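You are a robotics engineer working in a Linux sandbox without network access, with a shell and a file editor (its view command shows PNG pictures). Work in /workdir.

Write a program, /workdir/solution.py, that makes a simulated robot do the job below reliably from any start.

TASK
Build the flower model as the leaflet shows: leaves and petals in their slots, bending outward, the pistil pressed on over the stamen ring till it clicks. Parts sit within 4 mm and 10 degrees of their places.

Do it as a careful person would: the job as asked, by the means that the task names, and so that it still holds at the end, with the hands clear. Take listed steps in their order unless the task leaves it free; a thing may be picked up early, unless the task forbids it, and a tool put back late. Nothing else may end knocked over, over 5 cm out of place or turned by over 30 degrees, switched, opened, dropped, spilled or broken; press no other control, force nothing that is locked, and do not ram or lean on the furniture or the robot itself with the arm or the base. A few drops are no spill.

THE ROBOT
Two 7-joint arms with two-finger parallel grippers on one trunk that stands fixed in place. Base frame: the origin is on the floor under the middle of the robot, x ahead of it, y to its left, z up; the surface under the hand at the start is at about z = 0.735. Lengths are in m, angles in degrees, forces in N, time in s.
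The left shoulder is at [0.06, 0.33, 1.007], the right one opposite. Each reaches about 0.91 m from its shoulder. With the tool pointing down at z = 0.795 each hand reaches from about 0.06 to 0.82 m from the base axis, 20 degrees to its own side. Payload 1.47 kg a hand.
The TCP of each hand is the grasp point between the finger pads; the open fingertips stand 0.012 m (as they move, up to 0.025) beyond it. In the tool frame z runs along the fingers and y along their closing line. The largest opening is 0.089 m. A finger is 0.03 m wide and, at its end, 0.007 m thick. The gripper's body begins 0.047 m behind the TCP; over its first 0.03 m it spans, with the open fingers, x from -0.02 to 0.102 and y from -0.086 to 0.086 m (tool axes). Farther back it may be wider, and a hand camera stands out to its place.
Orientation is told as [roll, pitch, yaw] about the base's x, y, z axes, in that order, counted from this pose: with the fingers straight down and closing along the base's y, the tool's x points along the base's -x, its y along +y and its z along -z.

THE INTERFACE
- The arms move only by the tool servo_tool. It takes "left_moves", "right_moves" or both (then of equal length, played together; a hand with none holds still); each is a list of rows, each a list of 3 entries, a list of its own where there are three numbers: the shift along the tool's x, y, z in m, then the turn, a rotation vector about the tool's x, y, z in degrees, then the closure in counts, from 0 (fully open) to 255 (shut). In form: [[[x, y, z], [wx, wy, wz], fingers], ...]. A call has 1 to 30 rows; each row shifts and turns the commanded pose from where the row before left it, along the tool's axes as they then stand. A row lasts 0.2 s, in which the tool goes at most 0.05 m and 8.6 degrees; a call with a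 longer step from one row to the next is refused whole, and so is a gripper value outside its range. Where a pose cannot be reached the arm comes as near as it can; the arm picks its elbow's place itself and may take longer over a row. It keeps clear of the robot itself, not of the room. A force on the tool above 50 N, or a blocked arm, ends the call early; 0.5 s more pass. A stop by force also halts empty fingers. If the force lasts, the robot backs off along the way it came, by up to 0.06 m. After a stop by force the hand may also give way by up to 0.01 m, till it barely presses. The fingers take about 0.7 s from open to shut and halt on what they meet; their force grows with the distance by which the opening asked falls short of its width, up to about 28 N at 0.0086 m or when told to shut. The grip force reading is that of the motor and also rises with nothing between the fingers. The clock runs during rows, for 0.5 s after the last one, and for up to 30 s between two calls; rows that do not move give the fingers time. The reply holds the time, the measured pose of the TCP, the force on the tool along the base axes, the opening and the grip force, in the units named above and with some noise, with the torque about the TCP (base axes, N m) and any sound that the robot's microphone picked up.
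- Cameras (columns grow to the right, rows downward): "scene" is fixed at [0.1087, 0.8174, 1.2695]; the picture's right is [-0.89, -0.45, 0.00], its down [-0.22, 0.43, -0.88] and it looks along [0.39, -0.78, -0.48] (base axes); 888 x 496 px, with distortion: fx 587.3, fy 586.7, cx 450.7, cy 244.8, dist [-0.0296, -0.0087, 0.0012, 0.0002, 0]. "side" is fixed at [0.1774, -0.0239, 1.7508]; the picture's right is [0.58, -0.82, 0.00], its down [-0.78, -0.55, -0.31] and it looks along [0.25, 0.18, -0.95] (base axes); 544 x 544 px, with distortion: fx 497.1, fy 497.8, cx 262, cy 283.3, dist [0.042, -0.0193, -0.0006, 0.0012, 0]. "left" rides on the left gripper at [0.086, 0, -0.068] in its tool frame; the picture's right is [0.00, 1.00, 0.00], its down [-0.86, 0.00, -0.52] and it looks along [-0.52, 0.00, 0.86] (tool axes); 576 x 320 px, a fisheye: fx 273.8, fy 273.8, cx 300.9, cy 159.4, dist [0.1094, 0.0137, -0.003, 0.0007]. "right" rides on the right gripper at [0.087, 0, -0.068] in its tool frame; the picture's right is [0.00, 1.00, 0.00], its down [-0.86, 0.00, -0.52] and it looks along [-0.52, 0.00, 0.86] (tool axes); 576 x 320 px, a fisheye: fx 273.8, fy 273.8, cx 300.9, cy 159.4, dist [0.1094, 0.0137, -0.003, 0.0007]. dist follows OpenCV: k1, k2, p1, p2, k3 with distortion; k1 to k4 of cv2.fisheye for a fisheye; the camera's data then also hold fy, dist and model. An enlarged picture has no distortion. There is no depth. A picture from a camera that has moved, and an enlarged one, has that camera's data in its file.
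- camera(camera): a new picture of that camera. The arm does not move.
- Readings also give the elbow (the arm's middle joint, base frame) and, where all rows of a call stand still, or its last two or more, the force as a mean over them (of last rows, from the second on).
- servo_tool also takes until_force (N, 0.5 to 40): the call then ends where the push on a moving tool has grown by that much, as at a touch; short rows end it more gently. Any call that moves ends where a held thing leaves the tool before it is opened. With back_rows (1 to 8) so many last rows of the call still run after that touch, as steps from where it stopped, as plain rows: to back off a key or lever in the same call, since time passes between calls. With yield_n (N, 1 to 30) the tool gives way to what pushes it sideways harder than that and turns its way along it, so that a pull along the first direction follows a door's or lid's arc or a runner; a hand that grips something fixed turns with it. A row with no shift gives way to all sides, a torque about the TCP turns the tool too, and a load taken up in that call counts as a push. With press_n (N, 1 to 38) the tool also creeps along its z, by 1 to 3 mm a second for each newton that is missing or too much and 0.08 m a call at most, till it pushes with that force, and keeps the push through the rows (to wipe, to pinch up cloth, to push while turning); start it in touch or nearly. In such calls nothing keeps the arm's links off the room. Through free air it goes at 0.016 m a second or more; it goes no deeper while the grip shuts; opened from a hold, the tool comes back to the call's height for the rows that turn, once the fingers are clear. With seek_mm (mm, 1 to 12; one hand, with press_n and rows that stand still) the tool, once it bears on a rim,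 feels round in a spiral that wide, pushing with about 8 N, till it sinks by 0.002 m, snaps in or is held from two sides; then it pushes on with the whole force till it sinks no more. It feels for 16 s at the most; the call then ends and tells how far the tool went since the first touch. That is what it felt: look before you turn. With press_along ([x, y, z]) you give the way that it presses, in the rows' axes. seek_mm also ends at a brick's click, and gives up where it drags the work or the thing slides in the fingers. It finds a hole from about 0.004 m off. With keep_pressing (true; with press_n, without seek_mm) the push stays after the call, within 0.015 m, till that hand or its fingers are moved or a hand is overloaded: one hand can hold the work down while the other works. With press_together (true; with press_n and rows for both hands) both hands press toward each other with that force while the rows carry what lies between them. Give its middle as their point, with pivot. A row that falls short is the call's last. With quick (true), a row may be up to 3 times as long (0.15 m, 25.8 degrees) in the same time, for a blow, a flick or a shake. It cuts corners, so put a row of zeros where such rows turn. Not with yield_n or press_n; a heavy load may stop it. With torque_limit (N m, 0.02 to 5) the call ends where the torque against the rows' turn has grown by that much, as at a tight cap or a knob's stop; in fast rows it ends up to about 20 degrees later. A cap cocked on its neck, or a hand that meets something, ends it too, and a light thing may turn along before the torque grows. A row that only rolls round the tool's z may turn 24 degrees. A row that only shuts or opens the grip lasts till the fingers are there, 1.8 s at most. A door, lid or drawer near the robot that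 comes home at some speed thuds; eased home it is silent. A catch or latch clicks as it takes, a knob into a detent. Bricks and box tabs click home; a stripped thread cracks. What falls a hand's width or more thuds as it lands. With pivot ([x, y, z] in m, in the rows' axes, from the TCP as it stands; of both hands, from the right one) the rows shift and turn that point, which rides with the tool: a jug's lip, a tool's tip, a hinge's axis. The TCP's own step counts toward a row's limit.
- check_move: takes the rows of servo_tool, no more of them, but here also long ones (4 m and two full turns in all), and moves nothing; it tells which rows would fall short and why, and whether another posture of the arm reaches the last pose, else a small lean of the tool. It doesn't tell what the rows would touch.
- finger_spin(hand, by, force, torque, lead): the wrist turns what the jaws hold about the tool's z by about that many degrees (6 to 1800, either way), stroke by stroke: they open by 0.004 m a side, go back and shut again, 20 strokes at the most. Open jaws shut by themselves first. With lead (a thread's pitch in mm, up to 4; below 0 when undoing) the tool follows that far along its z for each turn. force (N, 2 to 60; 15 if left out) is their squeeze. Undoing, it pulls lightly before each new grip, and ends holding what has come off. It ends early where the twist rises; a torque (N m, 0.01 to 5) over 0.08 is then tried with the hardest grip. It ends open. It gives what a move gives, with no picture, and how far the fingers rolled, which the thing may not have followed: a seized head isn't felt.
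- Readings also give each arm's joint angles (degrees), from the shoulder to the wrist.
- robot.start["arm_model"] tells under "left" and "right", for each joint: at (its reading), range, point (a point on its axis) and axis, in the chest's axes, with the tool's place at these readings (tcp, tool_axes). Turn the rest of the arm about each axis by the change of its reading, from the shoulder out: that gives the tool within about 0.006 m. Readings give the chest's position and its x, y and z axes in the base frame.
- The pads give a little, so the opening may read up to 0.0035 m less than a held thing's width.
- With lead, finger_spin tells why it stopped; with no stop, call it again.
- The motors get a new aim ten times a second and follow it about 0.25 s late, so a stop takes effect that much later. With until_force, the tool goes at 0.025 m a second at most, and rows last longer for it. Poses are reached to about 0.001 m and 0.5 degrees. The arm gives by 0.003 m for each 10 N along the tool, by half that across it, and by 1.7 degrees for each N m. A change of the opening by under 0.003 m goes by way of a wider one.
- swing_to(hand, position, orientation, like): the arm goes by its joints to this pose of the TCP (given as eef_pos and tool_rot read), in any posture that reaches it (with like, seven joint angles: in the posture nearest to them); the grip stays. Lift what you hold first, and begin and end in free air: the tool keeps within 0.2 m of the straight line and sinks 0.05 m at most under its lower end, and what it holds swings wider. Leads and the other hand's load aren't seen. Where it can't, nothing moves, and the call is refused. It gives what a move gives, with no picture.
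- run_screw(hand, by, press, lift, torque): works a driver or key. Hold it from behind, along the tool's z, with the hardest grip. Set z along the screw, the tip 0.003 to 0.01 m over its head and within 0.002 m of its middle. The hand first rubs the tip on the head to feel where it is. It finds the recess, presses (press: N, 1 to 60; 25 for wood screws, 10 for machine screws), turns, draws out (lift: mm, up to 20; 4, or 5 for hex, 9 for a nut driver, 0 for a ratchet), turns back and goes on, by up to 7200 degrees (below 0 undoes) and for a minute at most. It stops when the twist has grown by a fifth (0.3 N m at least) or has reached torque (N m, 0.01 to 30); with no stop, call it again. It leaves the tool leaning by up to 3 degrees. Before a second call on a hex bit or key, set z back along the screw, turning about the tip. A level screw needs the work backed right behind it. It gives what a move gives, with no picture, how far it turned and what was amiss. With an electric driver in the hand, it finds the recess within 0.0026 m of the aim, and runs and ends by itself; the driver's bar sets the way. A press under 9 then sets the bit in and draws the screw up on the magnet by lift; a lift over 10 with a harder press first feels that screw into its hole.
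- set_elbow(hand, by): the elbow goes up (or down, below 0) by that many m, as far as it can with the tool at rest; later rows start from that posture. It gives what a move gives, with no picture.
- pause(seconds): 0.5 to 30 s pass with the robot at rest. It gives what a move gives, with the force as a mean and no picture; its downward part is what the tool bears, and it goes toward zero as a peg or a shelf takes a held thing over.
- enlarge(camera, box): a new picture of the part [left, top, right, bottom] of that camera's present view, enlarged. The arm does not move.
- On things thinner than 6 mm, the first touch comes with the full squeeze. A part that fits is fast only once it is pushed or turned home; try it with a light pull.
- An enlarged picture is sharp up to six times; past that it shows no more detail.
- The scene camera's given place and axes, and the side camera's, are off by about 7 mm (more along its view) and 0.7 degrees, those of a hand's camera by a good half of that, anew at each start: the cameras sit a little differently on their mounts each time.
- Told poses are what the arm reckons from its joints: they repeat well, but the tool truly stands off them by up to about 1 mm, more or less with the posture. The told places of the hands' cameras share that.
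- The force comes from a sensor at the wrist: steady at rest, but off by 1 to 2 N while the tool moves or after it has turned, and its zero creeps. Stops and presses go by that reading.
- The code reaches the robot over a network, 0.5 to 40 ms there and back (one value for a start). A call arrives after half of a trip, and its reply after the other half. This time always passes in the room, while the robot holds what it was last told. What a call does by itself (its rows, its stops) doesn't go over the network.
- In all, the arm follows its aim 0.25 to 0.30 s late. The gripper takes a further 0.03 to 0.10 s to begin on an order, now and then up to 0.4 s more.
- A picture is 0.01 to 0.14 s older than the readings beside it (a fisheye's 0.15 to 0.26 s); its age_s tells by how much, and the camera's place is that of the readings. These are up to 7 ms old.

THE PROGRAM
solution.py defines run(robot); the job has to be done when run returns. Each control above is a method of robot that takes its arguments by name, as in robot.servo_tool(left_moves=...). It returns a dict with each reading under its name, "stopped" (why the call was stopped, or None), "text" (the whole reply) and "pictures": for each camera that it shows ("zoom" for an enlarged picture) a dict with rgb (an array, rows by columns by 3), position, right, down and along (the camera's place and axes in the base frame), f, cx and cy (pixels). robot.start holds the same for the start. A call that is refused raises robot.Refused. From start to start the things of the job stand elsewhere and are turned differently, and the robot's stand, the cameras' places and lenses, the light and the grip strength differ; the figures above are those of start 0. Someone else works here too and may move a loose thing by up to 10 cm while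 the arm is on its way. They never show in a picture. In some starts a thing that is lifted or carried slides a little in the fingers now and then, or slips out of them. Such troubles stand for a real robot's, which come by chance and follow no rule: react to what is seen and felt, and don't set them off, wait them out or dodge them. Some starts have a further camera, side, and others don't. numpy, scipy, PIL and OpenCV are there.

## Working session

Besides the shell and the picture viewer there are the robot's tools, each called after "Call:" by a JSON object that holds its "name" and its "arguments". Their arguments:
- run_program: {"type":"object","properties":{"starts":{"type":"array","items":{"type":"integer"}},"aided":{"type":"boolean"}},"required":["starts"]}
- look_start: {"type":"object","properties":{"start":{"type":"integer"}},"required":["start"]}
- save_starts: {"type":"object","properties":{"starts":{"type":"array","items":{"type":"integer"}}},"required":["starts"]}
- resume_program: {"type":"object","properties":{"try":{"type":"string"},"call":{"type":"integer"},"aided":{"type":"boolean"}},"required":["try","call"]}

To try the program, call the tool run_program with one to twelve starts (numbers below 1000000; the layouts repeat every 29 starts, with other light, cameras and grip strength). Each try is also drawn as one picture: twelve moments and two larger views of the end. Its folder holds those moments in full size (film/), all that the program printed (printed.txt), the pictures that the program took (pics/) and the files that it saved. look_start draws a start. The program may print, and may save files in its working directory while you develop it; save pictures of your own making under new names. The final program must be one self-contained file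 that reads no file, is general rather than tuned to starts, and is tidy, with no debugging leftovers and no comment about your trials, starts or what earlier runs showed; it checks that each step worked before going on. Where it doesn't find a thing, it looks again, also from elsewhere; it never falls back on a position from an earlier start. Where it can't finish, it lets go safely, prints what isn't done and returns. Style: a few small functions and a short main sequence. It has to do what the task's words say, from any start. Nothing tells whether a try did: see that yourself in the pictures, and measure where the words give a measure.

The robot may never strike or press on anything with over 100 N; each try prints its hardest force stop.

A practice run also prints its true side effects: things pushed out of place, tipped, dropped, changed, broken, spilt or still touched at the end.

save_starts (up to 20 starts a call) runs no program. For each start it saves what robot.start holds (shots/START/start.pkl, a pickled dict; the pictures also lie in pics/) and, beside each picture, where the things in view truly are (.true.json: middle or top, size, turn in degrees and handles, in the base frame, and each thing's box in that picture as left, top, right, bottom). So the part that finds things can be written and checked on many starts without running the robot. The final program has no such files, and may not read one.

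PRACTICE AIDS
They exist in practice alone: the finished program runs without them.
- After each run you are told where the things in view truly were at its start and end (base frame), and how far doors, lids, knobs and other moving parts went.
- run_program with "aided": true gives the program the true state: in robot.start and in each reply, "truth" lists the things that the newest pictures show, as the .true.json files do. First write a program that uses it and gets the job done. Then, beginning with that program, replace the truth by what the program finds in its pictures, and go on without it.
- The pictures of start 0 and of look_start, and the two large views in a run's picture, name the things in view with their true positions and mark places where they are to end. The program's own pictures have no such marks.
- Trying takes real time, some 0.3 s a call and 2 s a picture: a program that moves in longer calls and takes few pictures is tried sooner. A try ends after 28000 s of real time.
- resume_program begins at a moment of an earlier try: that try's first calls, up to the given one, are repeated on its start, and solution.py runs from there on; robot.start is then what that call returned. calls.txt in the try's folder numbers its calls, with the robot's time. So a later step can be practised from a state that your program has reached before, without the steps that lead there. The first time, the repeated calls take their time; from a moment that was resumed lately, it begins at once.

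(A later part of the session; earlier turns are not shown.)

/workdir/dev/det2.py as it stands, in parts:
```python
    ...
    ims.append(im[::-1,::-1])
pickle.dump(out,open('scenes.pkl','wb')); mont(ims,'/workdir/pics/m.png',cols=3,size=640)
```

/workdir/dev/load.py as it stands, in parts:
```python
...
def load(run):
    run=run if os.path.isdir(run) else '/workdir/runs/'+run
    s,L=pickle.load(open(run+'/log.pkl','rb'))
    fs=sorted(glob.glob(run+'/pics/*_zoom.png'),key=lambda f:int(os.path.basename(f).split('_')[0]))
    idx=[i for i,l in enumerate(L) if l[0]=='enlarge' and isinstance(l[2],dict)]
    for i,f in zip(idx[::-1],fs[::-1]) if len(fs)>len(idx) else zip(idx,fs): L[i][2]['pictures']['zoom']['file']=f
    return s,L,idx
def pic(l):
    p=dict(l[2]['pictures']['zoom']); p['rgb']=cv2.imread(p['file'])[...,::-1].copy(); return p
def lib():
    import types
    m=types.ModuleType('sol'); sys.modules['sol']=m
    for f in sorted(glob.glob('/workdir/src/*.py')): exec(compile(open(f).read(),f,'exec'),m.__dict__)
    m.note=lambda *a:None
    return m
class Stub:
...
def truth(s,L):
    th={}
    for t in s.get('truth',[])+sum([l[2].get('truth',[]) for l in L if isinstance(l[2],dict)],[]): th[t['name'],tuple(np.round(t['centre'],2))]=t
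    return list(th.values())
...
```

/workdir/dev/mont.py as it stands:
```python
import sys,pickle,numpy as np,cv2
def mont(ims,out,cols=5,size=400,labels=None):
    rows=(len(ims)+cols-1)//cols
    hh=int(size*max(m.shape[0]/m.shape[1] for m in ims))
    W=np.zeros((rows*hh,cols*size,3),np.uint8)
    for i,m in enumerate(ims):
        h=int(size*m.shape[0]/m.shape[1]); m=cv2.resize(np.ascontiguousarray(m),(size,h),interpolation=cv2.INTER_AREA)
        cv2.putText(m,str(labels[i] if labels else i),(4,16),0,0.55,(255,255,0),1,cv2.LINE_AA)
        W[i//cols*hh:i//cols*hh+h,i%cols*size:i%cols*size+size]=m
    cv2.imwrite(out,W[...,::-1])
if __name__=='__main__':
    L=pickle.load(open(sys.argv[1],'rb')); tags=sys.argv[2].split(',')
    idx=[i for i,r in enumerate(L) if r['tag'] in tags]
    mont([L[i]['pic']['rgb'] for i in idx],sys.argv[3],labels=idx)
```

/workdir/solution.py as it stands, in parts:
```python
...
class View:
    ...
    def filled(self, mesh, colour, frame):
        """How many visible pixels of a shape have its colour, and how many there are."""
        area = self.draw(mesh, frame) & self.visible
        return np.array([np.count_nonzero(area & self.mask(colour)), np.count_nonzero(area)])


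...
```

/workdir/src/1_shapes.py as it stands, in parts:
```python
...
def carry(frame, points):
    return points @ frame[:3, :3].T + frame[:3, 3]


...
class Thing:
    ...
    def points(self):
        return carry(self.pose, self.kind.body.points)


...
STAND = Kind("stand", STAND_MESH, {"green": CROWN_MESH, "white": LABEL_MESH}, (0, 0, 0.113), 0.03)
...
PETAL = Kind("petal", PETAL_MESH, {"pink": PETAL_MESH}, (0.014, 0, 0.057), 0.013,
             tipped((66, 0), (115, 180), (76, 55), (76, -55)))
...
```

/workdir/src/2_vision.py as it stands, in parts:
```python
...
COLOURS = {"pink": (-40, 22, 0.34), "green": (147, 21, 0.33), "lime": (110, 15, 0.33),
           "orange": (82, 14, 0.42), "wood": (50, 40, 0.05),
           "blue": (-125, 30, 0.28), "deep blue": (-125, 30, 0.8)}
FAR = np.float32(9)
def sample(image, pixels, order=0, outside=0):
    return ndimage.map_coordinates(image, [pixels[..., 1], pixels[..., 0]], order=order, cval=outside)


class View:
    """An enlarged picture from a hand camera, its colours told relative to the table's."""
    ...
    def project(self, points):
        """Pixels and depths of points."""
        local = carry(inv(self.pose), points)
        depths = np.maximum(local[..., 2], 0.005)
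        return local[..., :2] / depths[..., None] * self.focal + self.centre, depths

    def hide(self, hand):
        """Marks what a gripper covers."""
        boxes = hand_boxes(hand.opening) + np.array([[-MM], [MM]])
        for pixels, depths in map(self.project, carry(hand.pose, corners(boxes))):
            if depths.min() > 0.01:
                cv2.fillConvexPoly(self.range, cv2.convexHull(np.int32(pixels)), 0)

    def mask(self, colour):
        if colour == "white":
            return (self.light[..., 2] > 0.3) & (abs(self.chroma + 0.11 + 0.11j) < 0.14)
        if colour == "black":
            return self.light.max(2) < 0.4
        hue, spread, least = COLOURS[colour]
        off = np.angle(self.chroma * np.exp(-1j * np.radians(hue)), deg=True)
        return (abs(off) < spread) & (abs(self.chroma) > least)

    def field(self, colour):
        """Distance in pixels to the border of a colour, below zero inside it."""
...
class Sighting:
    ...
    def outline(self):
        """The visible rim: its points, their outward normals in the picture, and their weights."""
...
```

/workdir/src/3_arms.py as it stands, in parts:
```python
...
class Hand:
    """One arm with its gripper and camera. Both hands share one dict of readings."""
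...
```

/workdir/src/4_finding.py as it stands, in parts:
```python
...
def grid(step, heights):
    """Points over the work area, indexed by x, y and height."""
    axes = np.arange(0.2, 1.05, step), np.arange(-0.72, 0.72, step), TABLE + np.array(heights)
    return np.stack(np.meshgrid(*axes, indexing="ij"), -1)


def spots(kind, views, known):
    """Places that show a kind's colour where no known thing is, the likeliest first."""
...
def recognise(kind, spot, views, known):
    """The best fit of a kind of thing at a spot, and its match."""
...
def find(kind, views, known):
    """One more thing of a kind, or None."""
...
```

View /workdir/pics/m.png

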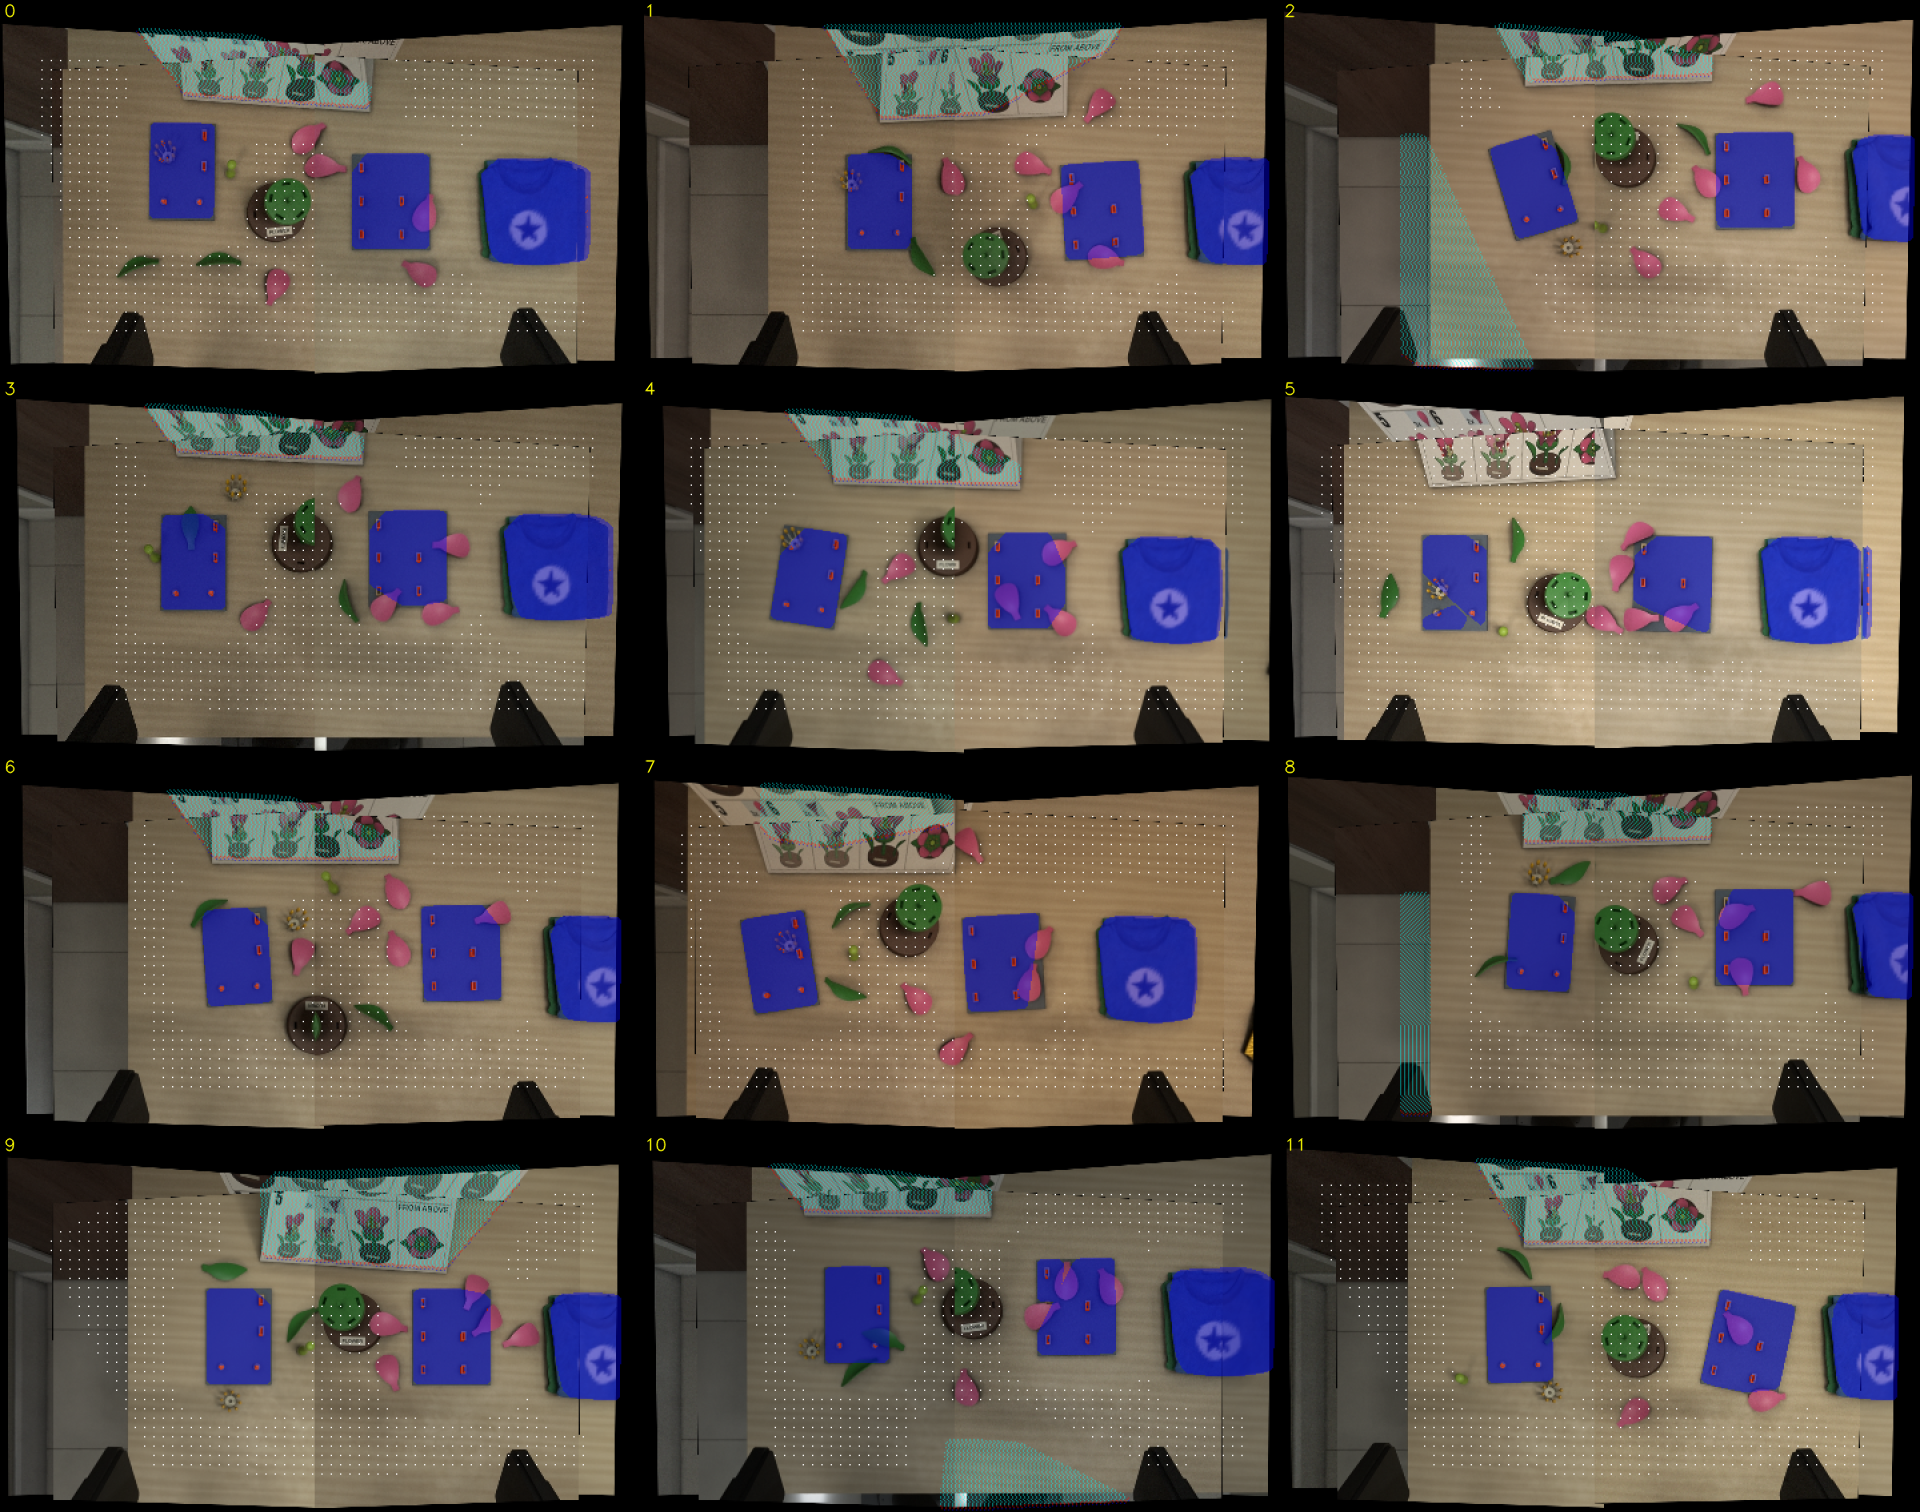

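```bash
cd /workdir/dev; cat > dbg.py <<'EOF'
from load import *
S=lib(); globals().update({k:v for k,v in S.__dict__.items() if k[0]!='_'})
M=pickle.load(open('mounts2.pkl','rb'))
def getviews(run,tag='tile'):
    s,L,idx=load(run); rd=dict(s); rd.update(L[2][2]); H={n:Hand(Stub(s),n,rd) for n in('left','right')}
    for n in H: H[n].mount.pose=M[run][n]
    V=[]
    for i in idx:
        if L[i][1]['tag']==tag:
            v=View(pic(L[i]),H[L[i][1]['camera']]); v.p=pic(L[i]); V.append(v)
            for h in H.values(): v.hide(h)
    return V,truth(s,L)
if __name__=='__main__':
    V,tr=getviews('/workdir/runs/009_start204'); known=[find(STAND,V,[])]
    for k in range(5):
        sp=next(spots(PETAL,V,known)); vs=[v for v in V if abs(v.project(sp)[0]-288).max()<288]; th,m=recognise(PETAL,sp,vs,known); known.append(th); print(sp*1e3,len(vs),m,th.middle*1e3)
    print([t for t in tr if 'leaflet' in t['name'] or 'shirt' in t['name']])
EOF
python3 dbg.py
```

```text
[646.  16. 748.] 4 0.9873895469492544 [657.    17.98 735.65]
[ 684. -156.  742.] 2 1.0 [ 679.13 -164.03  736.39]
[ 602. -238.  748.] 2 0.8119102652902562 [ 608.64 -243.69  742.54]
[ 472. -324.  750.] 2 0.9438322498257347 [ 469.39 -330.85  743.23]
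[ 824. -322.  742.] 2 0.9687855793182909 [ 816.89 -315.55  734.92]
[{'name': 'folded blue t-shirt', 'centre': [0.576, -0.617, 0.766], 'size': [0.215, 0.244, 0.021], 'yaw': -89.0, 'tilt': 0, 'foot_top_z': [0.754, 0.778]}]
```

```bash
cd /workdir/dev; cat > dbg2.py <<'EOF'
from dbg import *
V,tr=getviews('/workdir/runs/009_start204'); known=[find(STAND,V,[])]; print([v.centre for v in V])
for k in range(5):
    th=find(PETAL,V,known); known.append(th); print(th.middle*1e3)
print([t['centre'] for t in tr if t['name']=='pink petal'])
EOF
python3 dbg2.py; sed -n '/^def find/,/^def clutter/p' ../src/4_finding.py
```

```text
[(368.1, 377.6), (-72.2, 406.9), (649.4, 406.8), (208.5, 376.3)]
[656.76  18.17 735.73]
[ 672.96 -165.54  748.91]
[ 605.98 -243.04  752.06]
[ 467.43 -328.48  755.25]
[ 814.07 -314.58  738.01]
[[0.815, -0.313, 0.737], [0.677, -0.163, 0.737], [0.467, -0.331, 0.741], [0.608, -0.243, 0.741], [0.655, 0.019, 0.737]]
def find(kind, views, known):
    """One more thing of a kind, or None."""
    best, best_match = None, 0.6
    for _, spot in zip(range(5), spots(kind, views, known)):
        showing = [view for view in views if abs(view.project(spot)[0] / view.centre - 1).max() < 1]
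        thing, quality = recognise(kind, spot, showing or views, known)
        if quality > best_match:
            best, best_match = thing, quality
        if best_match > 0.72:
            break
    return best


def clutter(views):
```

```bash
cd /workdir/dev; cat > dbg2.py <<'EOF'
from dbg import *
ims=[]
for r in (207,210,212,215):
    V,tr=getviews(f'/workdir/runs/009_start{r}')
    for v in V:
        s=cv2.GaussianBlur(v.chroma.real+v.chroma.imag,(0,0),1); ims.append(cv2.applyColorMap(np.uint8(np.clip(s*400+180,0,255)),cv2.COLORMAP_JET)[...,::-1])
    v=V[3]; t=[t for t in tr if 'blue' in t['name']]
    if t: print(np.median(abs(sample(v.chroma,v.project(np.array(t[0]['centre'])+np.random.rand(200,3)*[.06,.06,0]+[.02,0,0])[0]))))
    t=[t for t in tr if 'petal board' in t['name']]; c=sample(v.chroma,v.project(np.array(t[0]['centre'])+np.random.randn(200,3)*[.02,.02,0])[0]); print('board',np.median(abs(c)),np.median(np.angle(c,deg=True)))
mont(ims,'/workdir/pics/m.png',cols=8,size=240)
EOF
python3 dbg2.py
```

```text
board 0.3174448 -121.137825
0.73121744
board 0.2966556 -124.05319
0.7351142
board 0.30162102 -124.89125
0.7707327
board 0.3391766 -121.68571
```

View /workdir/pics/m.png

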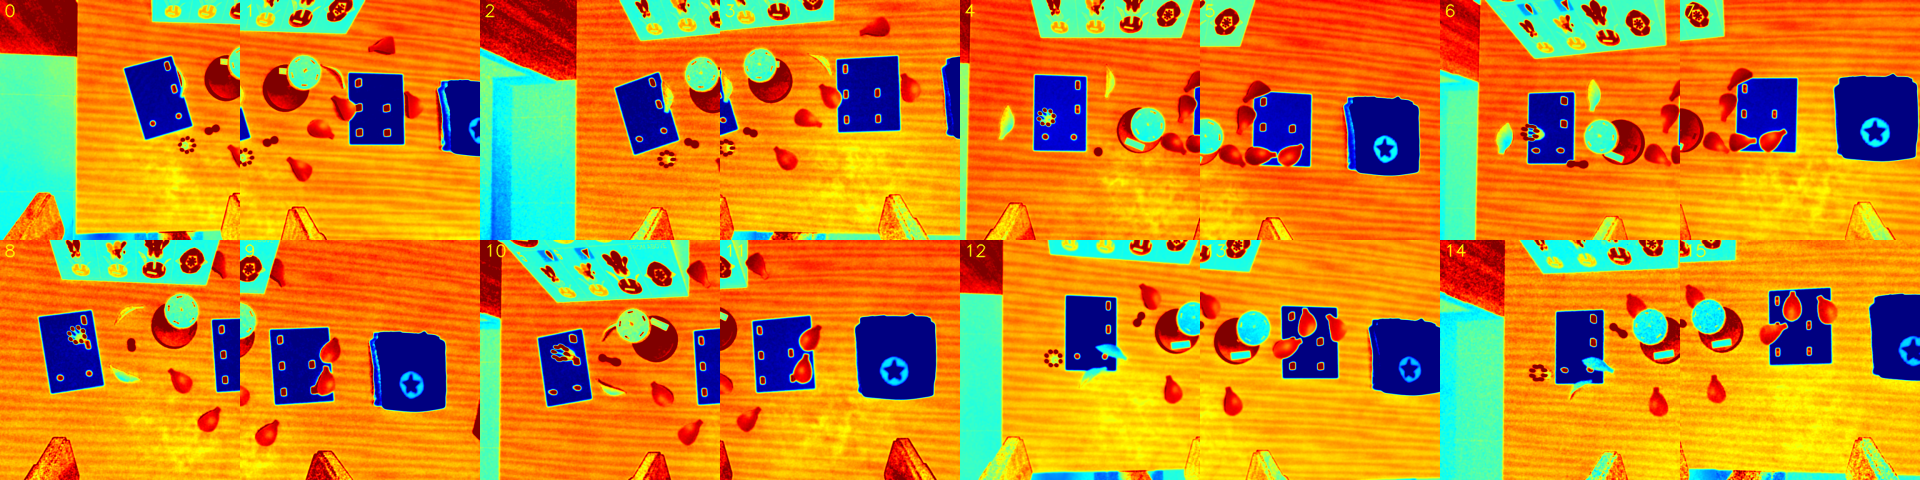

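```bash
cd /workdir; python3 - <<'EOF'
s=open('/workdir/src/4_finding.py').read()
s=s.replace('''        showing = [view for view in views if abs(view.project(spot)[0] / view.centre - 1).max() < 1]
''','''        showing = [view for view in views if sample(view.range, view.project(spot[None])[0])]
''')
s=s[:s.index('def clutter(views):')]+'''def filled(mask, least, outline=cv2.convexHull):
    """The large patches of a mask, each filled out to its outline."""
    image = np.zeros(mask.shape, np.uint8)
    mask = np.uint8(ndimage.binary_opening(mask, iterations=2))
    for rim in cv2.findContours(mask, cv2.RETR_EXTERNAL, cv2.CHAIN_APPROX_SIMPLE)[0]:
        if cv2.contourArea(rim) > least:
            cv2.fillConvexPoly(image, np.int32(np.round(outline(rim))), 1)
    return image > 0


def all_show(views, points, masks):
    """The points that lie on the mask in every view in which no hand or part covers them."""
    votes = []
    for view, mask in zip(views, masks):
        parts = np.any([view.mask(colour) for colour in ("pink", "green", "lime", "orange")], 0)
        vote = np.where(mask, 1, np.where(parts, 0, -1)) * (view.range > 0)
        votes.append(sample(vote, view.project(points)[0]))
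    return (np.min(votes, 0) >= 0) & (np.max(votes, 0) > 0)


def clutter(views):
    """Points on the boards, their sockets, the shirts and the leaflet; and roomy spots of table."""
    def show(points, colour):
        return all_show(views, points, [view.mask(colour) for view in views])

    top, board, socket, shirt = np.moveaxis(grid(0.003, (0, 0.008, 0.02, 0.045)), 2, 0)
    shirts = ndimage.binary_dilation(filled(show(shirt, "deep blue"), 300), iterations=5)
    boards = filled(show(board, "blue") & ~shirts, 600, lambda rim: cv2.boxPoints(cv2.minAreaRect(rim)))
    sockets = ndimage.binary_erosion(boards, iterations=3) & show(socket, "wood")
    paper = [filled(ndimage.binary_closing(view.field("paper") < 0, iterations=3), 2000) for view in views]
    leaflet = filled(all_show(views, top, paper) & (top[..., 0] > 0.6) & (abs(top[..., 1]) < 0.45), 2000)
    slope = top + np.minimum(0.0045 * leaflet.cumsum(0), 0.27)[..., None] * (0, 0, 1)
    table = filled(show(top, "wood"), 5000) & ~(boards | shirts | leaflet)
    room = ndimage.distance_transform_edt(np.pad(table, 1))[1:-1, 1:-1] * 0.003
    leaflet &= all_show(views, slope, paper)
    return (np.r_[board[boards], socket[sockets], slope[leaflet][::3], shirt[shirts][::3]],
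            top[::7, ::7][room[::7, ::7] > 0.078])
'''
s=s.replace('0.0045 * leaflet','0.0063 * leaflet')
open('/workdir/src/4_finding.py','w').write(s)
s=open('/workdir/src/2_vision.py').read()
s=s.replace('''"wood": (50, 40, 0.05),
           "blue": (-125, 30, 0.28), "deep blue": (-125, 30, 0.8)}''','''"blue": (-125, 30, 0.21), "deep blue": (-125, 30, 0.55)}
# Pale colours: their tint, and how far it may be off.
TINTS = {"white": (-0.11 - 0.11j, 0.14), "paper": (-0.11 - 0.11j, 0.085), "wood": (0.09 + 0.09j, 0.19)}''')
s=s.replace('''        if colour == "white":
            return (self.light[..., 2] > 0.3) & (abs(self.chroma + 0.11 + 0.11j) < 0.14)
''','''        if colour in TINTS:
            tint, spread = TINTS[colour]
            return (self.light[..., 1] > 0.3) & (abs(self.chroma - tint) < spread)
''')
open('/workdir/src/2_vision.py','w').write(s)
EOF
cd dev; export OMP_NUM_THREADS=1 OPENBLAS_NUM_THREADS=1; sed -i 's/cols=3,size=640/cols=4,size=480/' det2.py; python3 det2.py
```

```text
203 (0,0) (2,1) (2,1) (2,-0) (1,1) (2,-2) (2,0) (2,1) (1,1) (2,1) 13327 4s
204 (1,0) (3,0) (2,2) (2,0) (3,1) (4,-3) (1,0) (2,-0) (6,2) (3,2) 10488 4s
207 (1,0) (2,-0) (2,1) (3,2) (2,-3) (3,3) (1,0) (1,-1) (7,-1) (3,2) 9450 5s
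208 (1,0) (2,0) (1,-1) (2,-1) (1,1) (2,-2) (1,0) (3,-1) (1,-1) (2,1) 13373 4s
209 (2,0) (3,-4) (3,-0) (2,1) (3,-2) (2,-4) (2,0) (2,-2) (3,-1) (1,3) 10975 5s
210 (1,0) (0,-2) (0,-1) (2,-1) (3,1) (1,-3) (1,1) (1,-1) (1,-0) (0,2) 10978 4s
211 (1,0) (1,-2) (1,-2) (2,0) (1,0) (3,-4) (2,0) (3,2) (2,2) (2,2) 11616 4s
212 (2,0) (2,-1) (2,-0) (2,1) (2,0) (2,-0) (2,1) (2,-1) (2,1) (2,3) 11159 6s
213 (1,0) (2,1) (1,-1) (1,3) (1,-2) (2,-2) (1,0) (3,-1) (2,0) (1,2) 9610 5s
214 (1,0) (1,-0) (2,-4) (3,-0) (3,-4) (2,-1) (2,1) (2,0) (1,-4) (3,0) 10549 5s
215 (1,0) (1,-1) (1,-0) (1,-0) (1,2) (1,1) (1,0) (2,-2) (1,-1) (1,3) 12834 5s
216 (2,0) (2,-2) (2,-1) (3,0) (2,-1) (4,-0) (2,0) (3,-2) (3,-2) (2,0) 10307 4s
```

View /workdir/pics/m.png

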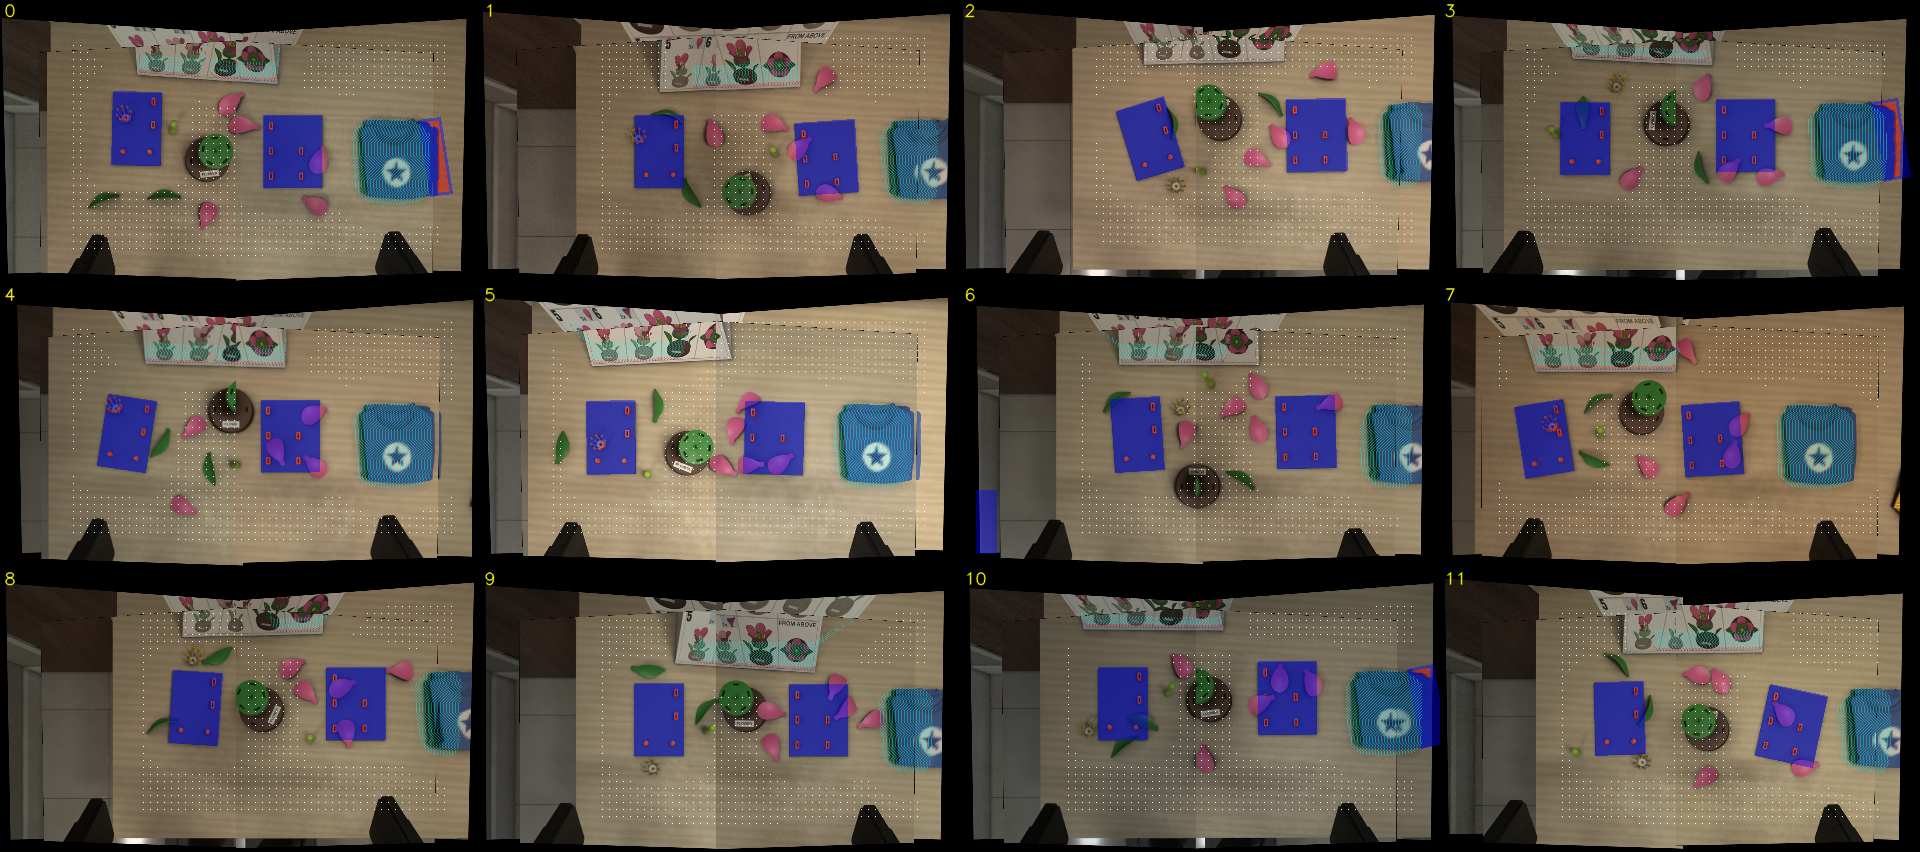

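```bash
cd /workdir; python3 - <<'EOF'
s=open('/workdir/src/4_finding.py').read()
s=s[:s.index('def all_show(')]+'''def votes(views, points, colour):
    """For each view: 1 where points show a colour, -1 where not, 0 where a hand or part covers them."""
    def image(view):
        parts = np.any([view.mask(name) for name in ("pink", "green", "lime", "orange")], 0)
        return np.where(view.mask(colour), 1, parts - 1) * (view.range > 0)

    return np.array([sample(image(view), view.project(points)[0]) for view in views])


def leaflet_points(top, paper):
    """The leaflet as a slope that rises from the front edge of the paper seen on the table."""
    front = paper.argmax(0)
    edge = paper.any(0) & (abs(np.roll(front, 3) - np.roll(front, -3)) < 4)
    rise = np.arange(0, 0.3, 0.007)[:, None, None] * (0.45, 0, 0.89)
    return (top[front[edge], edge][::2] + rise).reshape(-1, 3)


def clutter(views):
    """Points on the boards, their sockets, the shirts and the leaflet; and roomy spots of table."""
    def show(points, colour):
        cast = votes(views, points, colour)
        return (cast.min(0) >= 0) & (cast.max(0) > 0)

    top, board, socket, shirt = np.moveaxis(grid(0.003, (0, 0.008, 0.02, 0.045)), 2, 0)
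    shirts = ndimage.binary_dilation(filled(show(shirt, "deep blue"), 300), iterations=5)
    boards = filled(show(board, "blue") & ~shirts, 900, lambda rim: cv2.boxPoints(cv2.minAreaRect(rim)))
    sockets = ndimage.binary_erosion(boards, iterations=3) & show(socket, "wood")
    behind = (top[..., 0] > 0.6) & (abs(top[..., 1]) < 0.5) & ~boards
    table = filled(show(top, "wood"), 5000)
    paper = behind & table & (votes(views, top, "paper").max(0) > 0)
    paper = filled(ndimage.binary_closing(paper), 2000)
    room = ndimage.distance_transform_edt(np.pad(table & ~(boards | shirts | paper), 1))[1:-1, 1:-1]
    return (np.r_[board[boards], socket[sockets], shirt[shirts][::3], leaflet_points(top, paper)],
            top[::7, ::7][room[::7, ::7] * 0.003 > 0.078])
'''
open('/workdir/src/4_finding.py','w').write(s)
s=open('/workdir/src/2_vision.py').read()
s=s.replace('"paper": (-0.11 - 0.11j, 0.085)','"paper": (-0.1 - 0.1j, 0.1)')
open('/workdir/src/2_vision.py','w').write(s)
EOF
cd dev; export OMP_NUM_THREADS=1 OPENBLAS_NUM_THREADS=1; python3 det2.py >/dev/null; python3 -c "
from load import *
S=lib()
for k in (S.PETAL,S.LEAF): print(k.body.middle*1e3, np.ptp(k.body.points,axis=0)*1e3, k.body.points.reshape(-1,18,3)[8:15,[0,4]].reshape(-1,6)*1e3)
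D=pickle.load(open('scenes.pkl','rb'))
for nm,k in (('petal',S.PETAL),('leaf',S.LEAF),('pistil',S.PISTIL),('stamen ring',S.RING)):
    X=[(S.carry(np.linalg.inv(p),np.array(t['centre'])),S.carry(p,k.body.points)[:,2].min()-.735,np.degrees(np.arccos(p[2,2]))-t['tilt']) for v in D.values() for n,p,t in v[0] if n==nm]
    print(nm,np.median([x[0] for x in X],0)*1e3,np.percentile([x[1] for x in X],[5,25,50,75])*1e3,np.median([x[2] for x in X]))
print([int(np.degrees(np.arcsin(p[2,1]))) for v in D.values() for n,p,t in v[0] if n=='leaf'])
print([int(np.degrees(np.arcsin(p[2,1]))) for v in D.values() for n,p,t in v[0] if n=='petal'])
"
```

```text
[17.08  0.   39.42] [38.64 51.4  78.84] [[  1.92 -18.2   35.01   4.88   0.    34.17]
 [  2.83 -20.3   40.06   6.36   0.    38.81]
 [  4.1  -22.3   45.09   8.14   0.    43.35]
 [  5.85 -23.9   49.98  10.2    0.    47.77]
 [  8.12 -25.1   54.68  12.56   0.    52.03]
 [ 10.96 -25.7   59.06  15.19   0.    56.12]
 [ 14.36 -25.6   63.03  18.1    0.    60.02]]
[19.31  0.   47.31] [45.31 37.6  94.62] [[  0.72 -17.    40.55   4.66   0.    39.31]
 [  2.23 -18.2   46.63   6.65   0.    44.88]
 [  4.42 -18.8   52.5    9.01   0.    50.32]
 [  7.29 -18.8   58.05  11.72   0.    55.61]
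 [ 10.66 -18.4   63.29  14.74   0.    60.73]
 [ 14.62 -17.2   68.07  18.03   0.    65.68]
 [ 18.83 -15.8   72.6   21.57   0.    70.48]]
petal [16.91  0.06 39.23] [-3.66 -1.8  -0.92  0.5 ] -0.37492292602005506
leaf [18.57  0.44 47.66] [-5.07 -3.27 -2.22 -1.17] -0.6724633415814694
pistil [ 0.22 -0.58 33.18] [-1.17 -0.96 -0.2   0.53] 0.18365289433924364
stamen ring [-0.33 -0.52 21.29] [-1.22  0.83  1.8   6.07] 1.6592850547791453
[47, 45, 51, 45, 57, -46, 4, -46, -47, 46, 46, 48, 45, -32, 47, -46, 47, 52, 48, 46, 10, 41, 56, -45]
[-3, 0, -3, 4, 1, 1, -4, 1, -5, 0, 0, -2, 4, 0, 2, 0, 1, -1, 0, 2, -7, 1, -4, 1, 2, 1, 0, -1, 3, -19, 0, 0, 1, 2, 0, 1, -1, 4, 2, 0, -3, -3, -6, -4, 1, -2, 0, -7, 21, -2, 1, 4, -5, 7, 4, 1, -1, 1, 5, -2]
```

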